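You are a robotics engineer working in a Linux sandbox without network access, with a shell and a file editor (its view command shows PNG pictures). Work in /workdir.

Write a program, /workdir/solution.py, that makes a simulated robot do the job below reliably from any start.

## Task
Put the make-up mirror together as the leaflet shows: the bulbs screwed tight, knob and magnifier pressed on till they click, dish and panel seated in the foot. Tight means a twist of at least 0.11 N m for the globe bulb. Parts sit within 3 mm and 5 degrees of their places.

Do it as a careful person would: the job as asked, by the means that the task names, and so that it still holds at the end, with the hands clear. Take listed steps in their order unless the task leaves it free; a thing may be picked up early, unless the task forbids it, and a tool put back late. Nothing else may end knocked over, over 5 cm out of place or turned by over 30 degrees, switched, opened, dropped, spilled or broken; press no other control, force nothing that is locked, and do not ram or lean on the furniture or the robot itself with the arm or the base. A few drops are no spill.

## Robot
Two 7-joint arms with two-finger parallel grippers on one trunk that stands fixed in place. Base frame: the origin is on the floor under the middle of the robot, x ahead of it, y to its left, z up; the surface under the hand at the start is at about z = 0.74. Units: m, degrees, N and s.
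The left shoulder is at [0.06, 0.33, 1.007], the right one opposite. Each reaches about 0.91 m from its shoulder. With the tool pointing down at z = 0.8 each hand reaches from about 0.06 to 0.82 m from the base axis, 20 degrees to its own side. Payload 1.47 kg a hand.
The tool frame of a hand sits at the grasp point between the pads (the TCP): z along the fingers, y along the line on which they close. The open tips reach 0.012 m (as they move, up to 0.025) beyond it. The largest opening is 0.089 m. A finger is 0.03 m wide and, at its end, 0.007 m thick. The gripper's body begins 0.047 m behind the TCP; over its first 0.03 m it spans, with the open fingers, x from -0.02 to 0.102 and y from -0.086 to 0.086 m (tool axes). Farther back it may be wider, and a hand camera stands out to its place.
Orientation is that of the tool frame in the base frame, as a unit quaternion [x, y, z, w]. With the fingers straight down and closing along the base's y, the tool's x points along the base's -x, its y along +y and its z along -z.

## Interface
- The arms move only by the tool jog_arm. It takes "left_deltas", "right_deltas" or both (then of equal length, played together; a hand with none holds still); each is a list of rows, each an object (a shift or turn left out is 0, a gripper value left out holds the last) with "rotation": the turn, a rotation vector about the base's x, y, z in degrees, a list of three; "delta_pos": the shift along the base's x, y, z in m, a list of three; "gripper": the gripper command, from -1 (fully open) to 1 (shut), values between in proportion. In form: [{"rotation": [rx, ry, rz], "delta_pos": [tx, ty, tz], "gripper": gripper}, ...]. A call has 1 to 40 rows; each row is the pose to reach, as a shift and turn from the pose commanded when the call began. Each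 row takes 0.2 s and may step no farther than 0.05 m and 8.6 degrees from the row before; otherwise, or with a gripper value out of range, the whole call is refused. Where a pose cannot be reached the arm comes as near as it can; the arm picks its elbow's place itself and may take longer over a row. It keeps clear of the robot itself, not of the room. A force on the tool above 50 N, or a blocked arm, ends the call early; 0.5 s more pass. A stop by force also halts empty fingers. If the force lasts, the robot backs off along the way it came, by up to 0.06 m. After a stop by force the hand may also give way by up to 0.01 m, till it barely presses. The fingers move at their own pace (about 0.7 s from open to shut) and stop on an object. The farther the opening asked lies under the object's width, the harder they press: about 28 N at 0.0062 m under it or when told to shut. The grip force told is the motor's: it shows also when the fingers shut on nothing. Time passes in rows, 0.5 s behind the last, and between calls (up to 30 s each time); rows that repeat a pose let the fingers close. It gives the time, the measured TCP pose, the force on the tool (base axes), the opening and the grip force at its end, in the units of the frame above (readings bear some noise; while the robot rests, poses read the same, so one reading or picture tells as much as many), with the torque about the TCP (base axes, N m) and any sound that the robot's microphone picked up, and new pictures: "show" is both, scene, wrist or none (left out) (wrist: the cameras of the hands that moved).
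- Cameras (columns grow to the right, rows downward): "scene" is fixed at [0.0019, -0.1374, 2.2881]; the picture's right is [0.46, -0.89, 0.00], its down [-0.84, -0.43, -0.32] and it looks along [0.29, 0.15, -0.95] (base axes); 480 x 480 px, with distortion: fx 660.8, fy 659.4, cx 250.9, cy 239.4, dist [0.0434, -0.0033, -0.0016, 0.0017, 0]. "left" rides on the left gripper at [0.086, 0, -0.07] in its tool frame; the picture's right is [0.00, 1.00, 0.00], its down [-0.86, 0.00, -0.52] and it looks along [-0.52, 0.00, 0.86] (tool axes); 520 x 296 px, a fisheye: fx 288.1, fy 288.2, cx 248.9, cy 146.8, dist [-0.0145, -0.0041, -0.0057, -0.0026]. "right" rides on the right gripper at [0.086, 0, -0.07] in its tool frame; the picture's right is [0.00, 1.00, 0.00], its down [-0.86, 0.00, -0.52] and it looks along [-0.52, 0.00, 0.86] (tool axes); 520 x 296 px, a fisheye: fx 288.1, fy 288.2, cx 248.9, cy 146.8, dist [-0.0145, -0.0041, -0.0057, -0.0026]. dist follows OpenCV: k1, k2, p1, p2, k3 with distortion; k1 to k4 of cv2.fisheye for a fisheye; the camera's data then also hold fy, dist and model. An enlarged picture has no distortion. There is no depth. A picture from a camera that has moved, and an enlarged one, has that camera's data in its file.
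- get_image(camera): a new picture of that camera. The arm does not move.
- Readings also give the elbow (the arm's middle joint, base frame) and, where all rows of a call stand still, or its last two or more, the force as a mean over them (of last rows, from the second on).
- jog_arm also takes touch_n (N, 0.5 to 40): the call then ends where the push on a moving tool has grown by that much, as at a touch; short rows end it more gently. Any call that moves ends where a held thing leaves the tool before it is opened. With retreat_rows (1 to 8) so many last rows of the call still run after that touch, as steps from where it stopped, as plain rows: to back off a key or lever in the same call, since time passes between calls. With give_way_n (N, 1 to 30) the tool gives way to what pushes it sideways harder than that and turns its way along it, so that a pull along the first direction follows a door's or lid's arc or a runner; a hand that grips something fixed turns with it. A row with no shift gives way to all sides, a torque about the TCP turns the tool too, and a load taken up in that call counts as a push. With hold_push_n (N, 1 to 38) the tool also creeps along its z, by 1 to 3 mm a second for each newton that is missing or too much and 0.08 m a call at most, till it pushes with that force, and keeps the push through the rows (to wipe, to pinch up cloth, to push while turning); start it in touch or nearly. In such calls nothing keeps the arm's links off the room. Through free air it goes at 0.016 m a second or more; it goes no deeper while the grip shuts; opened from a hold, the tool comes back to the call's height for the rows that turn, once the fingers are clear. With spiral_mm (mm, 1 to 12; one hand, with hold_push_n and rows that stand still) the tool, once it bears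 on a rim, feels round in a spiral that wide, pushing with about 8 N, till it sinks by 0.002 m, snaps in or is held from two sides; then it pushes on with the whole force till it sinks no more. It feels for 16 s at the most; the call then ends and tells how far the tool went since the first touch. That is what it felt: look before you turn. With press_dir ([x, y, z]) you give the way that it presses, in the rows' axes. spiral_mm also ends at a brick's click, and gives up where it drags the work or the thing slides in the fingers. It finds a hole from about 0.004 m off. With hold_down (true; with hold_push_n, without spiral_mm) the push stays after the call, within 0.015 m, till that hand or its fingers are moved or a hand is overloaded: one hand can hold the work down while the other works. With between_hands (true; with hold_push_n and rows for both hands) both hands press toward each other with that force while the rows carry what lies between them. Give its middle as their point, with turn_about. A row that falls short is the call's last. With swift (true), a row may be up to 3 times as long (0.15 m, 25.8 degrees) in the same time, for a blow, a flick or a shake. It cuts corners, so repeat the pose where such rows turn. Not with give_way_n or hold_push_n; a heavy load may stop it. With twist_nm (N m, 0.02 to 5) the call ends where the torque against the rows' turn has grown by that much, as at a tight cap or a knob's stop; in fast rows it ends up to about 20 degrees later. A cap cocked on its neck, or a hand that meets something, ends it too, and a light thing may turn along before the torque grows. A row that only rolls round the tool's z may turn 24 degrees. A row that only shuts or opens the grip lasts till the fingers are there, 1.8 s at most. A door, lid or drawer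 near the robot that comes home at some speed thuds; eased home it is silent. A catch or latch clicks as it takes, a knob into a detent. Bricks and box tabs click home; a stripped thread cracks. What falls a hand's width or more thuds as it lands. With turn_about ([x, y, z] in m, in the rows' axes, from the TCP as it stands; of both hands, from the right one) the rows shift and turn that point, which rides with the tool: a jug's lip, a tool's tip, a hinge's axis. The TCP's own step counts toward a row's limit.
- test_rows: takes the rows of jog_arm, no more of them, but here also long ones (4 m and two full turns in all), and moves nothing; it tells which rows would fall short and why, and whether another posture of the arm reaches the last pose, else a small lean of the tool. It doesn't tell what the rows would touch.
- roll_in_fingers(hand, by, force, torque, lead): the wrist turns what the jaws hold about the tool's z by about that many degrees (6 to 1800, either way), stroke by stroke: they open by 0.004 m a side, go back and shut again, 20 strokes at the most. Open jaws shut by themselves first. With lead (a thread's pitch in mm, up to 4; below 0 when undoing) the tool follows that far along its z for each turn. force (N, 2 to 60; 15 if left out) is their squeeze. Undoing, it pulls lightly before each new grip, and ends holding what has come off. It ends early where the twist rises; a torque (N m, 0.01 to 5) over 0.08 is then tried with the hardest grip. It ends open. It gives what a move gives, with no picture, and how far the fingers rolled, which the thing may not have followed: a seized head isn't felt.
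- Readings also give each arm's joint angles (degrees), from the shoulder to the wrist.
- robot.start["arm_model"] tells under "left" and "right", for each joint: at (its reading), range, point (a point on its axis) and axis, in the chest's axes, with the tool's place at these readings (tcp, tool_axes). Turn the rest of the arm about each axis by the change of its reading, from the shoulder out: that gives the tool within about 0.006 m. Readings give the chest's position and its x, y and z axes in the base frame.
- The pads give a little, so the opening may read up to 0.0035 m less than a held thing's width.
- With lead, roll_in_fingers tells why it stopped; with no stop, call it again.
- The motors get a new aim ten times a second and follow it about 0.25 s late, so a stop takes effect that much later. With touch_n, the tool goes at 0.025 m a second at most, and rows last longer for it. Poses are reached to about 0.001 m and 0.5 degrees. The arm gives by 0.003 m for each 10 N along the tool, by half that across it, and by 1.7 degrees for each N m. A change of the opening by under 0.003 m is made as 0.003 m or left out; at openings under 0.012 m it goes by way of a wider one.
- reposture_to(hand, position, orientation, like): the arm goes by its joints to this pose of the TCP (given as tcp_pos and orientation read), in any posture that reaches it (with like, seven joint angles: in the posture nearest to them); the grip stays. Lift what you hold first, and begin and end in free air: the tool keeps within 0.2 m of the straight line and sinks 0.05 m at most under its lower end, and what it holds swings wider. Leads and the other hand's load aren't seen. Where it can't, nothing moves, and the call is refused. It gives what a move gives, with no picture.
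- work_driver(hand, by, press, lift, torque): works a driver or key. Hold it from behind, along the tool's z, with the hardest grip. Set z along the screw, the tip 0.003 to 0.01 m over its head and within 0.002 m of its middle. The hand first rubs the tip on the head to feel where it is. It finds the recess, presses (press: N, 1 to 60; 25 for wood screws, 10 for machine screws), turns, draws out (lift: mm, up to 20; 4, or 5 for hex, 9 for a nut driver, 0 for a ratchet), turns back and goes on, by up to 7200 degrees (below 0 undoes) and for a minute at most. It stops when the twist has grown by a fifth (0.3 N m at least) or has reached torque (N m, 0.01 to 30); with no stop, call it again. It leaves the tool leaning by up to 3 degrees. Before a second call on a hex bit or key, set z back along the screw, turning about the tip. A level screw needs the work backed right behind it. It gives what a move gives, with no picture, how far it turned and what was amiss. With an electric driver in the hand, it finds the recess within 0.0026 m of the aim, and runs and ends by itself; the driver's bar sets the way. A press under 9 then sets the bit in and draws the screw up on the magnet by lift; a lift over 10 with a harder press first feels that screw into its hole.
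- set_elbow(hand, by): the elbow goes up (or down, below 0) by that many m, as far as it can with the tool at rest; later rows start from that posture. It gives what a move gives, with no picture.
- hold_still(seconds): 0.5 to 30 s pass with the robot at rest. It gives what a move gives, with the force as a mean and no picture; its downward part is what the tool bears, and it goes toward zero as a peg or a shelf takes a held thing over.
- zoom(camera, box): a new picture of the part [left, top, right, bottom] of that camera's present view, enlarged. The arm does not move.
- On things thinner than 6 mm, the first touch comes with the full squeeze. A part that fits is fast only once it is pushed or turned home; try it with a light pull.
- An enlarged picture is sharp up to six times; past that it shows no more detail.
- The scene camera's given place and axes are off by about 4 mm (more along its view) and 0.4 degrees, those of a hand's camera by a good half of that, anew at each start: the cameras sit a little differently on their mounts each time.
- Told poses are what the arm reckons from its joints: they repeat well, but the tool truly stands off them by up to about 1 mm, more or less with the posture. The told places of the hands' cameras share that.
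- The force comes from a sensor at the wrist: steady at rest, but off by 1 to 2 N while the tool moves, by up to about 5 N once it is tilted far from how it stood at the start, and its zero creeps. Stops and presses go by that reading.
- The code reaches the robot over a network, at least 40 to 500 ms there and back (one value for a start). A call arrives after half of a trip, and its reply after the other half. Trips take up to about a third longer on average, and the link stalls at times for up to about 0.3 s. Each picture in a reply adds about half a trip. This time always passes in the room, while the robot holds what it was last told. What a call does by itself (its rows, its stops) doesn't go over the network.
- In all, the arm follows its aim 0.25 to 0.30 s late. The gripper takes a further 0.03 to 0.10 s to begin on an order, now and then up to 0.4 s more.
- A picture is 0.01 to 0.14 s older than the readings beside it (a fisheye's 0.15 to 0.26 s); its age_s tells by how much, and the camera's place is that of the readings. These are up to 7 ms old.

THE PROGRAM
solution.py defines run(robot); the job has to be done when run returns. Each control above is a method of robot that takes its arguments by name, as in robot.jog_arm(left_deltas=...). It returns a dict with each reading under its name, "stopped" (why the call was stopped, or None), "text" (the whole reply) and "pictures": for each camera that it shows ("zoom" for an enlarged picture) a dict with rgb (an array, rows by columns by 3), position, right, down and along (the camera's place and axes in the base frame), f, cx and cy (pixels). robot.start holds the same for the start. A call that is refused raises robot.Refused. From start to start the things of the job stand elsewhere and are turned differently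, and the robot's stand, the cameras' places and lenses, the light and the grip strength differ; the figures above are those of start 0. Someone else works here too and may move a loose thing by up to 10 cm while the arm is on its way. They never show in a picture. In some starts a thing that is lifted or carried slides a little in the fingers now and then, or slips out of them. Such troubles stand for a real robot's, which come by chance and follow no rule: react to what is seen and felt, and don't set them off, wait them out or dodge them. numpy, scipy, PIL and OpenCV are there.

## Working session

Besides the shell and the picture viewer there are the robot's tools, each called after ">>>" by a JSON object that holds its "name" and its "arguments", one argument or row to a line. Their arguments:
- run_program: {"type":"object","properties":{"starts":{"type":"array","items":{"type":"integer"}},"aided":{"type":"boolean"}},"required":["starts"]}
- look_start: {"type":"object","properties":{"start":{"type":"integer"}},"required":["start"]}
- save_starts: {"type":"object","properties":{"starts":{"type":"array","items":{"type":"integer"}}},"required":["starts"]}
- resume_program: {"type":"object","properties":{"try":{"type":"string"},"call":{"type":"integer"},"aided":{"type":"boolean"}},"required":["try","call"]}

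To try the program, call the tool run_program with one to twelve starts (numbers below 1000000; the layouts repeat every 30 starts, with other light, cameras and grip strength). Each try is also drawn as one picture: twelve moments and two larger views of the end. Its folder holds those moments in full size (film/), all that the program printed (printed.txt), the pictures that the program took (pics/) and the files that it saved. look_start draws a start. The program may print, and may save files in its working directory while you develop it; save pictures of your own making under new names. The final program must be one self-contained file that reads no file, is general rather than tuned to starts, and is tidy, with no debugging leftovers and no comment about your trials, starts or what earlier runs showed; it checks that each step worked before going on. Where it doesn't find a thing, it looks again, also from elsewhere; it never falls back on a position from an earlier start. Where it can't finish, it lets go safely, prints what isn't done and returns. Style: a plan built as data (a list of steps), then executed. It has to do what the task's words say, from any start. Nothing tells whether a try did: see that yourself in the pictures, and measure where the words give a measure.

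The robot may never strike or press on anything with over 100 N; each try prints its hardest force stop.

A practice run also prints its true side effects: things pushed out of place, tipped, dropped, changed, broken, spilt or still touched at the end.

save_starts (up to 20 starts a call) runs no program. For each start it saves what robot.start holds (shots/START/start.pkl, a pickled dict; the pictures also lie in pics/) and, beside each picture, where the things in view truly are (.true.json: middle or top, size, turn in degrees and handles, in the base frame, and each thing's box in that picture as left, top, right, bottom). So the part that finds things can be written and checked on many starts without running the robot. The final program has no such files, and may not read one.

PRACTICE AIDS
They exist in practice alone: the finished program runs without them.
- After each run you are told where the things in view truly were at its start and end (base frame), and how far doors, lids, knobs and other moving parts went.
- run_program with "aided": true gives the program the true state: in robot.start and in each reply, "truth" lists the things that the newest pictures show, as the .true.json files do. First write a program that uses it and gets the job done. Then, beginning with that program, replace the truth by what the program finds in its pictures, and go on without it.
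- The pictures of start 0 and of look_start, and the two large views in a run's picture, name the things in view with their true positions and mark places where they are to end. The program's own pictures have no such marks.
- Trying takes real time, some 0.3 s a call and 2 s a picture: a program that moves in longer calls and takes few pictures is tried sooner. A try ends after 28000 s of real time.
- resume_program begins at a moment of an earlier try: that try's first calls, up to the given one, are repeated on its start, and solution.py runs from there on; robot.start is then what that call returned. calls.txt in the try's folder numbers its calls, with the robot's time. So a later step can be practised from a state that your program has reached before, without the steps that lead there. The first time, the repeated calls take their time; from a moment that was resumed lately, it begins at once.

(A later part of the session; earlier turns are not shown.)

```bash
cd /workdir/dev; cat src/80_steps.py src/90_plan.py dev.py; cat L.sh off.py
```

```text
# ------------------------------------------------------------------------------- the steps

FOOT_GRIP = 0.0645      # from the slot to the front face
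GLOBE_IN_HAND = np.array([0, 0, 0.015])
AT_MOUTH = 0.03         # how far a globe is from the panel where its thread begins
PITCH = 0.0025
TIGHT = 0.19            # N m; the task asks for 0.11


def survey(job):
    search(job)


def bulb_grip(panel, socket, roll=0.0, turned=0.0):
    """The hand on the axis of a bulb in its socket; at no roll the camera is on top."""
    globe = panel(socket + (AT_MOUTH - PITCH * turned / 360) * Z)
    return Pose(globe, turn(-panel.z, roll) @ axes(-panel.z, Z)) @ Pose(-GLOBE_IN_HAND)


def find_work_place(job):
    """A free place where the mirror faces the robot and the right hand reaches every socket."""
    room, hand = job.room, hand_balls(0.04)
    nearest = max(0.42, room.tray.pose.p[0] - 0.055)
    places = [flat([x, y, TABLE + FOOT.height], yaw) for x, y, yaw in product(
        np.arange(nearest, 0.67, 0.015), np.arange(-0.1, 0.26, 0.008), (-90, -80, -70, -60))]
    staying = [room.tray, room.foam, room.leaflet, room.magnifier]
    staying += [bulb for bulb in room.bulbs if not room.stands(bulb)]
    staying = [solid for thing in staying for solid in thing.solids()]
    rated = []
    for place, free in zip(places, room.clearances(room.foot, places)):
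        panel = place @ IN_SLOT
        if free > 0.01:
            lowest = [min(gap(carried(bulb_grip(panel, socket, roll), hand), staying, 0.02)
                          for roll in (-90, -60, -30, 0)) for socket in SOCKETS[[0, 3]]]
            behind = gap(carried(panel, PANEL.balls()), room.leaflet.solids())
            holder = gap(carried(panel.inv(), balls_at(room.holes())), PANEL.body, 0.1)
            rated.append((100 * max(0.0, 0.02 - free) + 150 * (0.04 - sum(lowest))
                          + 60 * (0.06 - behind) + 80 * (0.1 - holder) + 4 * abs(place.p[0] - 0.5)
                          + 0.01 * (azimuth_of(place.x) + 90), place))
    best, tried = (np.inf, None), []
    for cost, place in sorted(rated, key=lambda option: option[0]):
        if len(tried) < 30 and all(distance(place.p, other.p) > 0.025
                                   or angle_between(place.x, other.x) > 15 for other in tried):
            tried.append(place)
            for socket in SOCKETS[[0, 3, 2]]:
                if cost < best[0]:
                    grips = [bulb_grip(place @ IN_SLOT, socket, roll) for roll in (-100, -55, -10)]
                    cost += job.right.posture([grips[0].shifted(-0.04 * grips[0].z), *grips],
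                                              [room.foot, room.panel, *room.bulbs])[0] / 2
            best = min(best, (cost, place), key=lambda option: option[0])
    if best[1] is None:
        raise Trouble("there is no free place to build the mirror")
    return best[1]


def foot_paths(job):
    """Ways for the foot to its work place, as low as clears all else, each with its cost."""
    start, goal = job.room.foot.pose, job.work_place
    least = start.turn_to(goal)[2]
    for height, by in product((0.014, 0.03, 0.067), (least, least - 360 * np.sign(least))):
        shares = np.linspace(0, 1, 4 + int(abs(by) / 12))
        path = [flat([*(start.p + share * (goal.p - start.p))[:2], goal.p[2] + height],
                     azimuth_of(start.x) + share * by) for share in shares]
        if job.room.clearances(job.room.foot, path).min() > 0.007:
            yield 30 * height + abs(by) / 90, path + [goal]


def place_foot(job):
    """Stands the foot where the mirror is built, by one finger in its slot."""
    arm, foot = job.right, job.room.foot
    if arm.held is not foot:
        job.left.park()
        job.work_place = find_work_place(job)
        in_foot = [Pose([0, -0.02475, fingertip(FOOT_GRIP) - 0.009], axes(-Z, side * X))
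                   for side in (1, -1)]

        grip = arm.go([(cost, way_in(foot.pose @ grip) + [pose @ grip for pose in path])
                       for (cost, path), grip in product(foot_paths(job), in_foot)],
                      FOOT_GRIP + 0.006, [foot])[2]
        grip = corrected(job, arm, foot, grip)
        reach(arm, grip.shifted(0.02 * Z), foot)
        close_on(arm, foot, 0.02 * Z, corrected(job, arm, foot, grip), FOOT_GRIP)
    paths = [[pose @ foot.local.inv() for pose in path]
             for _, path in sorted(foot_paths(job), key=lambda option: option[0])]
    poses = next(filter(arm.can_follow, paths), None)
    if poses is None:
        raise Trouble("there is no clear way for the foot")
    arm.way_out = None
    arm.line(poses[0], step=0.006)
    arm.play([(a.toward(b, share), None) for a, b in zip(poses, poses[1:-1])
              for share in np.linspace(0, 1, 4 + int(distance(a.p, b.p) / 0.02))[1:]])
    arm.line(poses[-1].shifted(0.006 * Z), step=0.006)
    arm.touch(-0.011 * Z, 8, step=0.001)
    arm.way_out = arm.pose.shifted(0.08 * Z)
    arm.release(by=0.006)
    foot.put(job.work_place)
    arm.withdraw()
    arm.rest()
    job.look(arm, foot)
    if distance(foot.pose.p, job.work_place.p) > 0.008:
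        raise Trouble("the foot is not at its work place")


def put_on_foot(job, name, seat, lead, rest):
    """Lowers the knob onto its shaft or the dish into its recess."""
    arm, foot, thing = job.right, job.room.foot, getattr(job.room, name)
    if arm.held is not thing:
        fetch(job, thing, flat_grips)
    job.check_hand(arm)
    grips = [foot.pose @ seat @ flat((0, 0, 0), by) @ thing.local.inv()
             for by in range(0, 360, thing.kind.period or 30)]
    _, grip = arm.go([(0, [grip.shifted(0.035 * Z), grip]) for grip in grips])
    goal = corrected(job, arm, foot, grip) @ thing.local
    job.check_hand(arm)
    thing.snaps = arm.snaps
    if insert(arm, goal, -Z, lead, 4) > rest + 0.0025:
        raise Trouble(f"the {name} does not go into its place")
    arm.release(foot)
    thing.put(goal.shifted(rest * Z), foot)
    arm.withdraw()
    arm.rest()
    job.measure(arm, thing, [arm.view(thing.corners())], [0.003, 0.003, 0.002, 3, 3, 3 * (name == "dish")], 0.45)


def press_home(job, name):
    """Presses on a part with the shut fingertips, harder and harder, till it clicks."""
    arm, thing = job.right, getattr(job.room, name)
    face = thing.pose
    if arm.snaps == thing.snaps:
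        tips = [Pose(face((fingertip(0) + 0.004) * Z), face.R @ axes(-Z, heading(azimuth)))
                for azimuth in range(0, 360, 30)]
        _, near = arm.go([(0, [pose.shifted(0.025 * face.z), pose]) for pose in tips], 0, [thing])
        arm.settle_at(near)
        if not arm.touch(-0.01 * face.z, 3, step=0.001):
            raise Trouble(f"the {name} is not under the fingers")
        for force in (18, 25, 31, 35, 38):
            if arm.snaps == thing.snaps:
                arm.push(force)
        arm.withdraw()
    if arm.snaps == thing.snaps:
        raise Trouble(f"the {name} does not click")
    thing.home = True


def hook(panel, tilt, slant, opening):
    """The left hand at the panel's left edge, slanting down, with that edge raised by tilt."""
    edge = np.array([0.07, 0.04, -0.018]) + 0.18 * heading(180, tilt)
    R = axes(heading(0, -slant), Y)
    up = heading(0, 90 - slant)
    return panel @ Pose(edge + up * opening / 2 + (0.035 - fingertip(opening)) * R[:, 2], R)


def lift_panel(job):
    """Gets one finger under the panel's edge, raises that edge, grips it and stands the panel up."""
    arm, panel = job.left, job.room.panel
    job.right.park()
    arm.aim_camera(panel.pose.p, [(0, panel.pose.p + 0.3 * heading(180, 75))])
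    job.look(arm, panel)
    level = hook(Pose(), 0, 0, 0.018)

    def options():
        under = hook(panel.pose, 0, 35, 0.054).shifted(-0.001 * Z)
        lifted = (panel.pose @ level).shifted(0.24 * Z)
        yield 0, [under.shifted(0.07 * Z - 0.07 * under.z), under.shifted(-0.05 * under.z), under,
                  lifted.shifted(-0.17 * Z), lifted, lifted.turned(lifted.z, 45, lifted.p),
                  lifted.turned(lifted.z, 90, lifted.p)]

    hover, near, under, low, lifted, _, upright = arm.go(options(), 0.054, [panel, job.room.foam])
    job.measure(arm, panel, [arm.view()], [0.004, 0.004, 0, 0, 0, 2])
    lying = panel.pose
    (_, (hover, near, under, low, lifted, _, upright)), = options()
    arm.line(near)
    if arm.touch(under.p - arm.pose.p, 5) and distance(under.p, arm.pose.p) > 0.005:
        raise Trouble("the finger does not get under the panel")
    rows = [(hook(lying, tilt, slant, opening), opening) for tilt, slant, opening in (
        (3, 33, 0.054), (6, 27, 0.054), (9, 21, 0.054), (13, 15, 0.054), (13, 15, 0.044),
        (13, 15, 0.034), (13, 15, 0.024))]
    for pose, opening in rows:
        arm.line(pose, step=0.004, swing=3, opening=opening)
    arm.line(hook(lying, 13, 15, 0.018), step=0.002, opening=0)
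    arm.grip(0.018)
    arm.take_over(panel)
    panel.local, arm.way_out = level.inv(), None
    arm.line(low, step=0.005, swing=3)
    arm.line(lifted, step=0.02)
    arm.line(upright, swing=6)


def watch(job, target, azimuths):
    """A picture of the mirror by the right camera, from the front and a little above."""
    foot = job.room.foot.pose
    job.right.aim_camera(target, [(0.3 * i + abs(rise - 32) / 15 + abs(far - 0.3) * 20,
                                   target + far * heading(azimuth_of(-foot.y) + azimuth, rise))
                                  for (i, azimuth), rise, far
                                  in product(enumerate(azimuths), (32, 45), (0.3, 0.25))])
    return job.right.view(foot(lattice(both(0.12), both(0.06), [-0.02, 0.15])))


def seat_panel(job):
    arm, panel, foot = job.left, job.room.panel, job.room.foot
    if arm.held is not panel:
        lift_panel(job)
    if not arm.holds():
        raise Trouble("the panel has left the fingers")
    grip = foot.pose @ IN_SLOT @ panel.local.inv()
    arm.go([(0, [grip.shifted(0.05 * Z), grip])], skip=[foot])
    views = [watch(job, foot.pose(0.05 * Z), azimuths) for azimuths in ((10, 20, 30), (55, 45, 65))]
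    job.measure(job.right, foot, views, [0.004, 0.004, 0.001, 0, 0, 2])
    job.measure(job.right, panel, views, [0.01, 0.01, 0.004, 3, 3, 5])
    arm.settle_at((foot.pose @ IN_SLOT @ panel.local.inv()).shifted(0.034 * Z), step=0.01, swing=3)
    job.measure(job.right, panel, [job.right.view(foot.pose(lattice(both(0.12), both(0.06), [-0.02, 0.15])))],
                [0.002, 0.002, 0, 0, 0, 1])
    if insert(arm, foot.pose @ IN_SLOT, -Z, 0.026, 6) > 0.003:
        raise Trouble("the panel does not go into its slot")
    arm.way_out = arm.pose.shifted(-0.06 * arm.pose.z)
    arm.release(by=0.02)
    arm.withdraw()
    panel.put(foot.pose @ IN_SLOT)
    foot.put(foot.pose, panel)


def steady(job):
    """The left hand takes the mirror by its top and presses it lightly into the foot."""
    arm, panel = job.left, job.room.panel
    if not job.steadied:
        grip = panel.pose @ Pose([0, 0.108, -0.009], axes(-Y, -X))
        hover, grip = arm.go([(0, [grip.shifted(0.07 * Z), grip])], 0.045, [panel])
        if arm.touch(grip.p - arm.pose.p, 5):
            raise Trouble("the fingers met something on their way to the panel's top")
        job.unloaded = arm.force[2]
        arm.grip(0.018)
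        job.steadied = True
    bear_down(job, 6)
    views = [watch(job, panel.pose(-0.03 * Y), azimuths) for azimuths in ((50, 40, 60), (10, 20, 30))]
    job.measure(job.right, panel, views, [0.003, 0.002, 0.003, 2, 2, 1])


def bear_down(job, force):
    arm = job.left
    for _ in range(5):
        missing = force - (arm.force[2] - job.unloaded)
        if missing < 2:
            break
        arm.shift(-min(0.003, missing / 3300) * Z)


def start_bulb(job, socket):
    """Brings the bulb in hand to a socket and turns it till a light pull shows that it holds."""
    arm, panel = job.right, job.room.panel
    bulb = arm.held
    job.check_hand(arm)

    def options():
        for roll in range(0, 360, 15):
            grips = [bulb_grip(panel.pose, socket, roll + more) @ Pose(GLOBE_IN_HAND) @ bulb.local.inv()
                     for more in (0, 45, 90)]
            yield 1 - grips[1].x[2], [grips[0].shifted(0.025 * panel.pose.z), *grips]

    _, grip, _, _ = arm.go(options())
    mouth = panel.pose.inv() @ grip @ bulb.local
    job.measure(arm, panel, [arm.view(panel.pose(socket + lattice(both(0.05), both(0.05), [0])))],
                [0.003, 0.003, 0.0005, 0, 0, 0])
    job.check_hand(arm)
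    inward, grip = -panel.pose.z, panel.pose @ mouth @ bulb.local.inv()
    for trial in range(3):
        arm.settle_at(grip.shifted(-0.006 * inward))
        free = arm.force @ inward
        if not arm.touch(0.012 * inward, 2.5, step=0.0007):
            raise Trouble("the bulb meets no socket")
        if trial:
            arm.push(8, rows=3, spiral_mm=3, press_dir=inward.tolist())
        arm.shift(0.0015 * inward)
        arm.line(arm.aim.turned(inward, 90, bulb.pose.p).shifted(0.0006 * inward), swing=6)
        engaged = arm.pose
        arm.line(engaged.shifted(-0.003 * inward), step=0.001)
        if arm.force @ inward - free > 2.5:
            arm.line(engaged)
            arm.release(panel, by=0.007)
            bulb.turned = 90.0
            return bulb
        arm.line(arm.aim.turned(inward, -90, bulb.pose.p), swing=6)
    raise Trouble("the bulb's thread does not take")


def stroke_range(job, bulb, socket):
    """The rolls between which the hand can turn at this socket."""
    arm, panel = job.right, job.room.panel.pose
    now = bulb_grip(panel, socket).turn_to(arm.pose) @ -panel.z
    hand, solids = hand_balls(0.04), arm.obstacles([bulb])
    ends = []
    for way in (-5, 5):
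        by = 0
        while abs(np.degrees(arm.q[6]) + by + way) < 170 and min(
                gap(carried(bulb_grip(panel, socket, now + by + way, turned), hand), solids)
                for turned in (0, 1080)) > 0.003:
            by += way
        ends.append(now + by)
    low, high = ends
    if high - low < 35:
        raise NoRoom("the hand has no room to turn the bulb")
    low = np.clip(now - 90, low, max(low, high - 175))
    return now, low, min(high, low + 175)


def tighten(job, bulb, socket):
    """Screws a started bulb in, stroke by stroke, till the twist shows that it is tight."""
    arm, panel = job.right, job.room.panel.pose
    inward = -panel.z

    def grip(roll):
        return bulb_grip(panel, socket, roll, min(bulb.turned, 1080))

    if distance(arm.pose.p, grip(0).p) > 0.015:
        arm.go([(0, [grip(roll).shifted(-0.04 * inward), grip(roll), grip(roll + 60)])
                for roll in range(-150, 91, 30)], 0.04, [bulb])
    roll, low, high = stroke_range(job, bulb, socket)
    arm.settle_at(grip(roll), step=0.01)
    while bulb.turned < 1600:
        arm.play([(arm.aim.turned(arm.aim.z, by, arm.aim.p), None)
                  for by in np.linspace(0, low - roll, 2 + int(abs(low - roll) / 20))[1:]])
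        arm.grip(WIDTHS[BULB])
        slack, begin = arm.torque @ inward, arm.q[6]
        slow = bulb.turned + high - low > 750
        goal = bulb_grip(panel, socket, high - 10, min(bulb.turned + high - low, 1080))
        reply = arm.line(goal, swing=3 if slow else 8, twist_nm=0.08 if slow else 0.15)
        for _ in range(5 * bool(reply["stopped"])):
            if slack - arm.torque @ inward < TIGHT:
                arm.line(arm.aim.turned(inward, 2, arm.aim.p))
        twist, by = slack - arm.torque @ inward, np.degrees(arm.q[6] - begin)
        bulb.turned, roll = bulb.turned + by, low + by
        arm.open(0.04)
        arm.line(grip(roll))
        if twist >= TIGHT:
            arm.way_out = arm.pose.shifted(-0.05 * inward)
            arm.withdraw()
            bulb.put(bulb_grip(panel, socket, 0, 1080) @ Pose(GLOBE_IN_HAND), job.room.panel)
            bulb.home = True
            return
    raise Trouble("the bulb does not get tight")


def fit_bulb(job, number):
    arm, room, socket = job.right, job.room, SOCKETS[number]
    while number not in job.in_socket:
        bulb = arm.held or min((bulb for bulb in room.bulbs if not bulb.carrier),
                               key=lambda bulb: (not room.stands(bulb), -bulb.pose.p[1]))
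        if not arm.held and room.stands(bulb):
            fetch(job, bulb, upright_grips)
        elif not arm.held or angle_between(bulb.local.z, Z) > 18:
            stand_up(job, bulb)
        else:
            job.in_socket[number] = start_bulb(job, socket)
    tighten(job, job.in_socket[number], socket)


def put_on_peg(job):
    arm, panel, thing = job.right, job.room.panel, job.room.magnifier
    if arm.held is not thing:
        fetch(job, thing, flat_grips)
    job.check_hand(arm)
    grips = [panel.pose @ ON_PEG @ flat((0, 0, 0), by) @ thing.local.inv() for by in range(0, 360, 5)]
    _, grip = arm.go([(1 - grip.x[2], [grip.shifted(0.045 * panel.pose.z), grip]) for grip in grips])
    seat = panel.pose.inv() @ grip @ thing.local
    job.measure(arm, panel, [arm.view()], [0.003, 0.003, 0.0005, 0, 0, 0])
    job.check_hand(arm)
    bear_down(job, 22)
    thing.snaps = arm.snaps
    if insert(arm, panel.pose @ seat, -panel.pose.z, 0.007, 4) > 0.0045:
        raise Trouble("the magnifier does not go onto its peg")
    arm.push(15)
    arm.release(panel, by=0.007)
    arm.withdraw()


def clear_hands(job):
    job.right.withdraw()
    job.right.park()
    if job.steadied:
        job.left.release(by=0.025)
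        job.steadied = False
    job.left.withdraw()
    job.left.park()

# ------------------------------------------------------------------------------- the plan

@dataclass
class Step:
    name: str
    action: callable
    arguments: tuple = ()


PLAN = [
    Step("find the parts", survey),
    Step("stand the foot facing the robot", place_foot),
    Step("put the knob on its shaft", put_on_foot, ("knob", ON_SHAFT, 0.008, 0.002)),
    Step("press the knob till it clicks", press_home, ("knob",)),
    Step("seat the dish", put_on_foot, ("dish", IN_RECESS, 0.006, 0.0)),
    Step("seat the panel", seat_panel),
    Step("steady the mirror", steady),
    *[Step(f"screw in bulb {i + 1}", fit_bulb, (socket,)) for i, socket in enumerate((2, 5, 1, 4, 0, 3))],
    Step("put the magnifier on its peg", put_on_peg),
    Step("press the magnifier till it clicks", press_home, ("magnifier",)),
    Step("take the hands away", clear_hands)]
ATTEMPTS = 5


def recover(job):
    """After a trouble: frees the hands, notes what has left them and looks for what is missing."""
    job.right.rest()
    for arm in (job.right, job.left)[:2 - job.steadied]:
        if arm.held and not arm.holds():
            arm.held.lose()
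            arm.held = None
        if not arm.held and arm.holds():
            arm.release()
        arm.withdraw()
    search(job)


def attempt(job, step):
    for trial in range(ATTEMPTS):
        try:
            if trial:
                recover(job)
            step.action(job, *step.arguments)
            return True
        except Trouble as trouble:
            print(f"{step.name}: {trouble}")
    return False


def run(robot):
    job = Job(robot)
    for number, step in enumerate(PLAN):
        if not attempt(job, step):
            print("Not done: " + "; ".join(step.name for step in PLAN[number:-1]))
            return
    print("The mirror is put together.")


# ======== development harness (not part of the final program)
import pickle as _pk, sys as _sys, types as _ty, time as _tm, os as _os, traceback as _tb
_LOG = open('log.txt', 'w', buffering=1)
_N = [0, 0.0]
def _log(*a): _LOG.write(' '.join(map(str, a)) + '\n')
def _f(v, k=4): return '[' + ' '.join(f'{x:.{k}f}' for x in np.ravel(v)) + ']'
_call0 = Arm.call
def _call(self, control, **k):
    try: r = _call0(self, control, **k)
    except Trouble as e:
        _log('   REFUSED', e); raise
    _N[0] += 1; _N[1] = r.get('clock', _N[1])
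    if control in ('jog_arm', 'reposture_to'):
        ex = [l[:200] for l in r['text'].split('\n') if l and not l.startswith(('left_', 'right_', 'chest', 'clock', 'stops so')) and 'allow a turn' not in l and 'as much as was asked' not in l] + ['STOP'] * bool(r['stopped'])
        o = {a: (round(b, 3) if isinstance(b, float) else b) for a, b in k.items() if a not in ('hand', 'position', 'orientation', 'like', 'left_deltas', 'right_deltas', 'press_dir')}
        _log(f'   .{_N[0]} {_N[1]:.0f}s {self.side[0]} {control[:3]}', _f(self.pose.p), f'w{self.opening:.4f} F', _f(self.force, 1), f'Tz{self.torque @ self.pose.z:.2f}', _f(np.degrees(self.q), 0) if control[0] == 'r' else f'j7 {np.degrees(self.q[6]):.0f}', o or '', *ex)
    return r
Arm.call = _call
def _overlay(name, views, thing):
    for i, v in enumerate(views):
        im = (255 * (v.rgb[..., ::-1] / 255) ** .7).astype(np.uint8).copy()
        P, T, body = thing.kind.outline(v, thing.pose); P = thing.pose(P); P = P[v.shows(P, [b.moved(thing.pose) for b in body])]
        for p in v.pixels(P): cv2.circle(im, (int(p[0] * 16), int(p[1] * 16)), 14, (0, 255, 0), -1, cv2.LINE_AA, 4)
        cv2.imwrite(f'v{_N[0]:04d}_{name}_{thing.name}{i}.jpg', im)
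_fit0 = fit; _last = []
def fit(outline, guess, views, *a, **k):
    f = _fit0(outline, guess, views, *a, **k); _last.append((f, views)); del _last[:-20]; return f
def _wrap(name):
    f0 = getattr(Job, name)
    def f(self, arm, thing, *a, **k):
        before = thing.pose; del _last[:]; ok = 'FAIL'
        try:
            r = f0(self, arm, thing, *a, **k); ok = ''; return r
        finally:
            d = (arm.pose.R.T if thing.carrier is arm else np.eye(3))
            _log(f'  {name} {ok} #{_N[0]} {thing.name}', _f(thing.pose.p), 'd', _f(1000 * d @ (thing.pose.p - before.p), 1), 'rot', _f(d @ before.turn_to(thing.pose), 1) if thing.kind.period else _f(thing.pose.z, 2), 'm', _f([x[0].match for x in _last[:3]], 2), 'seen', _f([x[0].seen for x in _last[:1]], 2))
            if _last: _overlay(name + ok, _last[-1][1], thing)
    setattr(Job, name, f)
_wrap('look'); _wrap('measure')
_rate0 = Arm.rate
def _rate(self, options, *a, **k):
    t = _tm.time(); options = list(options); r = _rate0(self, options, *a, **k)
    if len(options) > 40 or r[0] > 8: _log(f'  rate {_sys._getframe(1).f_back and _sys._getframe(2).f_code.co_name} {len(options)} options cost {r[0]:.1f} {_tm.time() - t:.1f}s', *([_f(r[1][-1].z, 2), _f(r[1][-1].x, 2)] if r[1] else []))
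    return r
Arm.rate = _rate
_stock0 = take_stock
def take_stock(job, arm, view, target):
    t = _tm.time(); m = job.room.missing(); _stock0(job, arm, view, target)
    _log(f'  stock {_tm.time() - t:.0f}s wall {job.room.wall:.3f}', *[f'{x.name} {_f(x.pose.p, 3)} {azimuth_of(x.pose.z if x.kind is BULB else x.pose.x):.0f}' for x in m if not x.lost])
def print(*a): _log('!!', *a); _sys.stdout.write(' '.join(map(str, a)) + '\n')
_KINDS = {n: v for n, v in globals().items() if isinstance(v, Kind)}
def _io(robot, name, job=None):
    m = _ty.ModuleType(Job.__module__); m.__dict__.update(globals()); keep = _sys.modules.get(Job.__module__); _sys.modules[Job.__module__] = m
    class P(_pk.Pickler):
        def persistent_id(s, o): return 'robot' if o is robot else next((n for n, v in _KINDS.items() if v is o), None) if isinstance(o, Kind) else None
    class U(_pk.Unpickler):
        def persistent_load(s, i): return robot if i == 'robot' else _KINDS[i]
        def find_class(s, mod, n): return globals()[n] if n in globals() and isinstance(globals()[n], type) and not mod.startswith(('numpy', 'scipy')) else super().find_class(mod, n)
    try:
        if job is None: return U(open(name, 'rb')).load()
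        P(open(name, 'wb')).dump(job)
    finally:
        if keep: _sys.modules[Job.__module__] = keep
RESUME = None; STOP = 99
_run0, _attempt0, _Job0 = run, attempt, Job
def attempt(job, step):
    i = PLAN.index(step)
    if RESUME and i < RESUME[1] or i > STOP: return True
    _io(job.right.robot, f'state{i}.pkl', (job, _N[0]))
    _log(f'== step {i} {step.name} at call {_N[0]} {_N[1]:.0f}s real {_tm.time() - _T0:.0f}')
    return _attempt0(job, step)
def run(robot):
    global _T0
    _T0 = _tm.time()
    if RESUME:
        job, _N[0] = _io(robot, f'/workdir/runs/{RESUME[0]}/state{RESUME[1]}.pkl')
        def init(self, robot):
            self.__dict__.update(job.__dict__)
            for a in (self.left, self.right): a.read(robot.start)
        Job.__init__ = init
    try: _run0(robot)
    except Exception: _log(_tb.format_exc()); raise
    _log(f'== end {_N[0]} calls {_N[1]:.0f}s real {_tm.time() - _T0:.0f}')
#!/bin/sh
# L.sh start [grep pattern] : log of the newest run of that start without the move lines
d=$(ls -d /workdir/runs/*_start$1 | tail -1); echo $d; grep -v '^   \.' $d/log.txt | cut -c1-${2:-220}
"""offline access to a saved state:  from off import *; job=load('019_start0',2)"""
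import os,sys,glob,time,pickle
os.chdir('/tmp')
exec(''.join(open(f).read() for f in sorted(glob.glob('/workdir/dev/src/*.py')))+open('/workdir/dev/dev.py').read())
del print
np.set_printoptions(precision=4,suppress=True,linewidth=170)
class Rob:
    class Refused(Exception): pass
def load(run,step): return _io(Rob(),f'/workdir/runs/{run}/state{step}.pkl')[0]
```

```bash
cd /workdir/dev; ls /workdir/runs | tail -3; cat /workdir/runs/020_start0/log.txt | cut -c1-230 | sed -n 1,140p; ls /workdir/runs/020_start0
```

```text
018_start9
019_start0
020_start0
== step 0 find the parts at call 0 0s real 0
   .1 2s l rep [0.3910 0.3726 1.0684] w0.0888 F [-0.1 -0.4 0.3] Tz0.01 [6 -15 -16 114 4 97 -170] 
   .3 6s l jog [0.3905 0.3734 1.0681] w0.0328 F [-0.2 -0.3 0.3] Tz-0.00 j7 -170 
   .6 8s l jog [0.3905 0.3733 1.0681] w0.0888 F [-0.1 -0.5 0.3] Tz-0.00 j7 -170 
  stock 3s wall -0.500 panel [0.390 0.429 0.788] -67 foot [0.397 0.126 0.774] -104 leaflet [0.639 0.188 0.740] -85
   .12 21s r rep [0.3926 -0.2134 1.0696] w0.0888 F [-0.1 0.1 0.0] Tz-0.01 [-42 -23 42 115 25 97 -165] 
   .14 23s r jog [0.3925 -0.2134 1.0695] w0.0328 F [-0.1 0.2 0.1] Tz-0.00 j7 -165 
   .17 26s r jog [0.3925 -0.2134 1.0695] w0.0884 F [-0.1 0.1 0.0] Tz-0.01 j7 -165 
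  look  #23 bulb [0.5457 -0.1363 0.7565] d [0.6 0.2 -0.0] rot [-1.00 0.08 0.03] m [0.70 0.68 0.79] seen [1.00]
  look  #24 bulb [0.4388 -0.3138 0.7565] d [1.8 -0.1 -0.0] rot [-0.95 -0.32 0.01] m [0.71 0.71 0.78] seen [1.00]
  look  #25 knob [0.2943 -0.1759 0.7610] d [-0.1 0.5 0.0] rot [0.00 0.00 1.00] m [0.65] seen [1.00]
  look  #26 dish [0.3607 -0.1768 0.7680] d [0.5 1.1 0.0] rot [-0.0 0.0 -1.7] m [0.76 0.32] seen [1.00]
  look  #27 magnifier [0.4474 -0.1883 0.7580] d [0.3 -0.1 0.0] rot [0.00 0.00 1.00] m [0.83] seen [1.00]
  stock 8s wall -0.500 tray [0.372 -0.122 0.757] -1 bulb [0.311 -0.049 0.780] -180 bulb [0.373 -0.049 0.780] -180 bulb [0.435 -0.107 0.780] -180 bulb [0.435 -0.050 0.780] -180 bulb [0.546 -0.136 0.756] 176 bulb [0.439 -0.314 0.756
== step 1 stand the foot facing the robot at call 27 27s real 34
   .28 34s l rep [0.3303 0.4992 1.0801] w0.0888 F [0.0 -0.2 -0.1] Tz0.00 [-11 -32 -16 127 -8 85 -158] 
   .30 42s r jog [0.3924 -0.2136 1.0696] w0.0704 F [-0.2 0.0 0.0] Tz-0.01 j7 -165 
   .31 46s r rep [0.3724 0.1317 0.8498] w0.0704 F [0.1 -0.3 0.0] Tz0.00 [54 24 2 105 -1 51 -19] 
  look  #33 foot [0.3954 0.1262 0.7740] d [-1.2 0.5 0.0] rot [-0.0 -0.0 -0.1] m [0.96] seen [0.95]
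   .34 53s r jog [0.3717 0.1327 0.8053] w0.0704 F [0.1 -0.2 0.1] Tz0.00 j7 -19 {'touch_n': 5}
  look  #35 foot [0.3954 0.1262 0.7740] d [0.0 0.0 0.0] rot [0.0 0.0 0.0] m [0.92] seen [0.88]
   .36 54s r jog [0.3707 0.1321 0.8053] w0.0704 F [-0.2 -0.5 0.1] Tz-0.01 j7 -19 
   .37 55s r jog [0.3718 0.1323 0.8053] w0.0704 F [-0.1 -0.1 0.4] Tz-0.01 j7 -19 
   .38 58s r jog [0.3713 0.1320 0.7863] w0.0708 F [-0.6 -1.0 3.5] Tz0.06 j7 -18 {'touch_n': 5}
   .39 60s r jog [0.3714 0.1329 0.7875] w0.0648 F [0.2 -1.0 4.0] Tz0.33 j7 -18 
   .40 61s r jog [0.3711 0.1309 0.7980] w0.0648 F [0.1 -0.5 -10.6] Tz0.02 j7 -18 
   .41 65s r jog [0.4997 0.1324 0.8008] w0.0648 F [-0.1 -0.2 -9.5] Tz-0.00 j7 -41 
   .42 66s r jog [0.5002 0.1317 0.7927] w0.0648 F [0.2 -0.3 -9.4] Tz-0.01 j7 -41 
   .43 69s r jog [0.4993 0.1322 0.7874] w0.0648 F [-1.0 -0.3 -5.8] Tz0.08 j7 -41 {'touch_n': 8} STOP
   .44 70s r jog [0.5005 0.1324 0.7879] w0.0704 F [0.1 -0.3 -0.1] Tz-0.01 j7 -41 
   .45 72s r jog [0.4987 0.1325 0.8668] w0.0704 F [0.2 -0.3 -0.1] Tz-0.01 j7 -41 
  look  #47 foot [0.5246 0.1312 0.7740] d [-0.4 -0.8 0.0] rot [-0.0 -0.0 -0.8] m [0.96] seen [0.85]
== step 2 put the knob on its shaft at call 47 73s real 77
  rate take 1080 options cost 3.2 1.5s [0.00 0.00 -1.00] [0.97 0.26 0.00]
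   .48 76s r jog [0.4988 0.1324 0.8667] w0.0384 F [0.3 -0.4 -0.3] Tz0.00 j7 -41 
   .49 79s r rep [0.2939 -0.1759 0.8387] w0.0384 F [0.0 -0.3 -0.1] Tz-0.01 [7 -28 29 164 20 43 4] 
   .51 84s r jog [0.2947 -0.1760 0.8039] w0.0384 F [0.1 -0.2 0.0] Tz-0.01 j7 5 {'touch_n': 5}
  look  #52 knob [0.2953 -0.1774 0.7610] d [1.0 -1.4 0.0] rot [-0.00 0.00 1.00] m [0.71] seen [1.00]
   .53 86s r jog [0.2951 -0.1775 0.8041] w0.0384 F [-0.2 -0.3 0.0] Tz-0.01 j7 5 
   .54 90s r jog [0.2954 -0.1778 0.7733] w0.0384 F [0.0 -0.1 0.0] Tz-0.01 j7 7 {'touch_n': 5}
   .55 91s r jog [0.2955 -0.1778 0.7735] w0.0248 F [0.1 -0.3 0.2] Tz0.00 j7 7 
   .56 92s r jog [0.2951 -0.1775 0.7932] w0.0248 F [0.1 -0.4 -0.5] Tz-0.01 j7 5 
   .57 93s r jog [0.2946 -0.1763 0.8397] w0.0248 F [0.0 -0.2 -0.4] Tz-0.01 j7 4 
  measure  #58 knob [0.2949 -0.1764 0.8273] d [0.4 0.1 -0.1] rot [-0.01 -0.00 1.00] m [0.90] seen [0.75]
   .59 96s r rep [0.4938 0.0955 0.8397] w0.0248 F [0.0 -0.2 -0.1] Tz-0.02 [44 34 1 91 -1 55 1] 
  look  #61 foot [0.5239 0.1315 0.7740] d [-0.7 0.3 -0.0] rot [0.0 0.0 0.1] m [0.96] seen [0.88]
  measure  #62 knob [0.4941 0.0953 0.8278] d [-0.4 -0.1 0.4] rot [0.00 -0.00 1.00] m [0.89] seen [0.78]
   .63 99s r jog [0.4937 0.0963 0.8180] w0.0248 F [0.1 -0.2 0.1] Tz-0.01 j7 1 
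   .64 102s r jog [0.4937 0.0962 0.8072] w0.0248 F [0.4 -0.3 0.6] Tz-0.01 j7 1 {'touch_n': 4} STOP
   .65 103s r jog [0.4936 0.0962 0.8071] w0.0336 F [0.2 -0.1 0.1] Tz-0.01 j7 1 
   .66 104s r jog [0.4936 0.0949 0.8405] w0.0336 F [0.1 -0.1 -0.3] Tz-0.00 j7 0 
  measure  #68 knob [0.4943 0.0976 0.7957] d [0.8 1.8 0.7] rot [0.01 0.07 1.00] m [0.76] seen [1.00]
== step 3 press the knob till it clicks at call 68 105s real 109
   .69 107s r jog [0.4937 0.0949 0.8403] w0.0000 F [0.1 0.0 -0.1] Tz-0.01 j7 0 
   .70 108s r rep [0.4944 0.1013 0.8497] w0.0000 F [-0.3 -0.2 0.2] Tz-0.01 [45 36 0 85 -3 62 18] 
   .72 110s r jog [0.4938 0.0993 0.8245] w0.0000 F [0.2 -0.3 -0.2] Tz-0.01 j7 18 
   .73 111s r jog [0.4951 0.1001 0.8248] w0.0000 F [0.0 -0.1 0.0] Tz-0.01 j7 18 
   .74 114s r jog [0.4955 0.0999 0.8191] w0.0000 F [-0.1 0.0 0.7] Tz-0.01 j7 18 {'touch_n': 3} STOP
   .75 116s r jog [0.4957 0.1007 0.8180] w0.0000 F [-4.8 -3.2 19.0] Tz-0.00 j7 18 {'hold_push_n': 18}
   .76 118s r jog [0.4955 0.1004 0.8175] w0.0000 F [-8.3 -6.7 25.3] Tz-0.03 j7 18 {'hold_push_n': 25} heard: snap
   .77 120s r jog [0.4933 0.0991 0.8317] w0.0000 F [0.0 -0.1 -0.1] Tz-0.01 j7 18 
== step 4 seat the dish at call 77 120s real 124
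  rate take 90 options cost 1.3 0.1s [0.00 0.00 -1.00] [1.00 -0.00 0.00]
   .78 122s r rep [0.3607 -0.1776 0.8439] w0.0000 F [0.4 0.0 -0.1] Tz-0.01 [13 -14 14 154 5 40 23] 
   .79 123s r jog [0.3608 -0.1766 0.8440] w0.0476 F [0.0 0.1 0.0] Tz-0.01 j7 23 
   .81 129s r jog [0.3604 -0.1767 0.8087] w0.0476 F [0.0 -0.1 -0.1] Tz-0.01 j7 24 {'touch_n': 5}
  look  #82 dish [0.3612 -0.1773 0.7680] d [0.5 -0.5 -0.0] rot [0.0 -0.0 -0.3] m [0.78 0.27] seen [1.00]
   .83 130s r jog [0.3609 -0.1778 0.8087] w0.0476 F [0.1 -0.1 0.0] Tz-0.01 j7 24 
   .84 131s r jog [0.3622 -0.1771 0.8089] w0.0476 F [0.0 0.0 0.1] Tz-0.01 j7 25 
   .85 135s r jog [0.3614 -0.1774 0.7787] w0.0476 F [0.0 -0.1 0.0] Tz-0.01 j7 26 {'touch_n': 5}
   .86 136s r jog [0.3614 -0.1774 0.7789] w0.0340 F [-0.1 -0.1 0.2] Tz-0.01 j7 26 
   .87 137s r jog [0.3600 -0.1771 0.7990] w0.0340 F [-0.1 0.0 0.0] Tz-0.00 j7 25 
   .88 138s r jog [0.3604 -0.1772 0.8435] w0.0340 F [0.0 -0.2 0.0] Tz-0.00 j7 23 
  measure  #89 dish [0.3614 -0.1773 0.8338] d [1.3 0.1 -1.2] rot [-0.6 -2.5 -0.5] m [0.57] seen [0.83]
   .90 141s r rep [0.4634 -0.0018 0.9236] w0.0340 F [-0.4 -0.1 0.1] Tz-0.02 [29 11 9 111 4 57 -8] 
   .91 142s r rep [0.4942 0.1664 0.8365] w0.0340 F [0.1 -0.2 -0.1] Tz-0.01 [47 44 1 76 1 59 -41] 
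  look FAIL #93 foot [0.5239 0.1315 0.7740] d [0.0 0.0 0.0] rot [0.0 0.0 0.0] m [0.93] seen [0.51]
!! seat the dish: the foot is not where it was
   .95 148s r rep [0.4823 0.1184 1.0672] w0.0340 F [0.2 0.2 0.2] Tz0.01 [38 39 3 47 17 100 -119] 
  stock 1s wall -0.500
   .98 152s l rep [0.3893 0.3746 1.0678] w0.0888 F [-0.2 0.0 0.5] Tz-0.00 [3 -15 -13 114 4 96 -171] 
  stock 1s wall -0.500 foot [0.526 0.131 0.774] -91
  measure  #101 dish [0.4801 0.1209 1.0546] d [-2.2 0.2 2.8] rot [0.5 1.5 0.5] m [0.69] seen [0.84]
   .102 156s r rep [0.4955 0.1688 0.8392] w0.0340 F [-0.2 -0.1 -0.1] Tz-0.01 [48 45 1 73 0 61 -40] 
  look FAIL #104 foot [0.5256 0.1313 0.7740] d [0.0 0.0 0.0] rot [0.0 0.0 0.0] m [0.92] seen [0.51]
!! seat the dish: the foot is not where it was
   .106 161s l rep [0.3309 0.4997 1.0803] w0.0888 F [0.1 -0.1 0.5] Tz-0.01 [-11 -32 -16 127 -8 85 -158] 
   .108 165s r rep [0.4844 0.1179 1.0661] w0.0340 F [0.1 0.2 -0.3] Tz-0.01 [37 39 4 46 16 100 -118] 
  stock 1s wall -0.500 foot [0.523 0.132 0.774] -91
  measure  #111 dish [0.4826 0.1186 1.0558] d [-0.4 -1.2 -1.6] rot [2.2 3.8 3.2] m [0.58] seen [0.87]
   .112 170s r rep [0.4945 0.1699 0.8378] w0.0340 F [-0.1 0.0 0.2] Tz-0.01 [49 47 1 70 -5 64 -40] 
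  look FAIL #114 foot [0.5232 0.1317 0.7740] d [0.0 0.0 0.0] rot [0.0 0.0 0.0] m [0.83] seen [0.51]
!! seat the dish: the foot is not where it was
   .116 175s r rep [0.4815 0.1185 1.0666] w0.0340 F [0.2 0.1 0.3] Tz-0.01 [37 38 4 48 16 99 -118] 
  stock 1s wall -0.500 foot [0.523 0.132 0.774] -91
  measure  #119 dish [0.4797 0.1193 1.0550] d [-0.3 -0.0 0.5] rot [-0.9 0.1 0.2] m [0.64] seen [0.87]
   .120 180s r rep [0.4942 0.1705 0.8377] w0.0340 F [-0.2 0.0 -0.1] Tz-0.01 [50 47 0 68 -3 66 -41] 
  look FAIL #122 foot [0.5231 0.1319 0.7740] d [0.0 0.0 0.0] rot [0.0 0.0 0.0] m [0.93] seen [0.51]
!! seat the dish: the foot is not where it was
   .124 185s r rep [0.4818 0.1190 1.0666] w0.0340 F [0.6 -0.1 0.7] Tz-0.02 [38 38 3 48 17 99 -119] 
  stock 1s wall -0.500 foot [0.523 0.132 0.774] -91
  measure  #127 dish [0.4802 0.1194 1.0553] d [-0.1 -0.1 -0.0] rot [0.2 -0.1 -0.5] m [0.61] seen [0.88]
   .128 190s r rep [0.4942 0.1712 0.8381] w0.0340 F [0.1 0.0 0.1] Tz-0.01 [49 47 2 69 -4 65 -40] 
  look FAIL #130 foot [0.5234 0.1317 0.7740] d [0.0 0.0 0.0] rot [0.0 0.0 0.0] m [0.93] seen [0.50]
!! seat the dish: the foot is not where it was
!! Not done: seat the dish; seat the panel; steady the mirror; screw in bulb 1; screw in bulb 2; screw in bulb 3; screw in bulb 4; screw in bulb 5; screw in bulb 6; put the magnifier on its peg; press the magnifier till it clicks
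== end 130 calls 191s real 206
calls.txt
film
film.png
log.txt
pics
printed.txt
solution.py
state0.pkl
state1.pkl
state2.pkl
state3.pkl
state4.pkl
v0023_look_bulb0.jpg
v0024_look_bulb0.jpg
v0025_look_knob0.jpg
v0026_look_dish0.jpg
v0027_look_magnifier0.jpg
v0033_look_foot0.jpg
v0035_look_foot0.jpg
v0047_look_foot0.jpg
v0052_look_knob0.jpg
v0058_measure_knob0.jpg
v0061_look_foot0.jpg
v0062_measure_knob0.jpg
v0068_measure_knob0.jpg
v0082_look_dish0.jpg
v0089_measure_dish0.jpg
v0093_lookFAIL_foot0.jpg
v0101_measure_dish0.jpg
v0104_lookFAIL_foot0.jpg
v0111_measure_dish0.jpg
v0114_lookFAIL_foot0.jpg
v0119_measure_dish0.jpg
v0122_lookFAIL_foot0.jpg
v0127_measure_dish0.jpg
v0130_lookFAIL_foot0.jpg
```

```bash
cd /workdir/dev; cat mont.py; R=/workdir/runs/020_start0; python3 mont.py 3 520 $R/v0082_look_dish0.jpg $R/v0089_measure_dish0.jpg $R/v0101_measure_dish0.jpg $R/v0111_measure_dish0.jpg $R/v0068_measure_knob0.jpg $R/v0093_lookFAIL_foot0.jpg
```

```text
import cv2,numpy as np,sys,glob,os
def mont(files,out,cols=4,size=None,flip=False):
    ims=[]
    for f in files:
        im=cv2.imread(f) if isinstance(f,str) else f
        if im is None: continue
        if flip: im=im[::-1,::-1].copy()
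        if size: im=cv2.resize(im,(size,int(size*im.shape[0]/im.shape[1])),interpolation=cv2.INTER_AREA)
        if isinstance(f,str): cv2.putText(im,os.path.basename(f)[:-4],(4,16),0,0.55,(0,255,255),1)
        ims.append(im)
    H=max(i.shape[0] for i in ims);W=max(i.shape[1] for i in ims)
    ims=[cv2.copyMakeBorder(i,0,H-i.shape[0],0,W-i.shape[1],0) for i in ims]
    while len(ims)%cols: ims.append(ims[0]*0)
    cv2.imwrite(out,np.vstack([np.hstack(ims[i:i+cols]) for i in range(0,len(ims),cols)]))
if __name__=='__main__':
    mont(sys.argv[3:],'/workdir/dev/m.png',int(sys.argv[1]),int(sys.argv[2]) or None)
```

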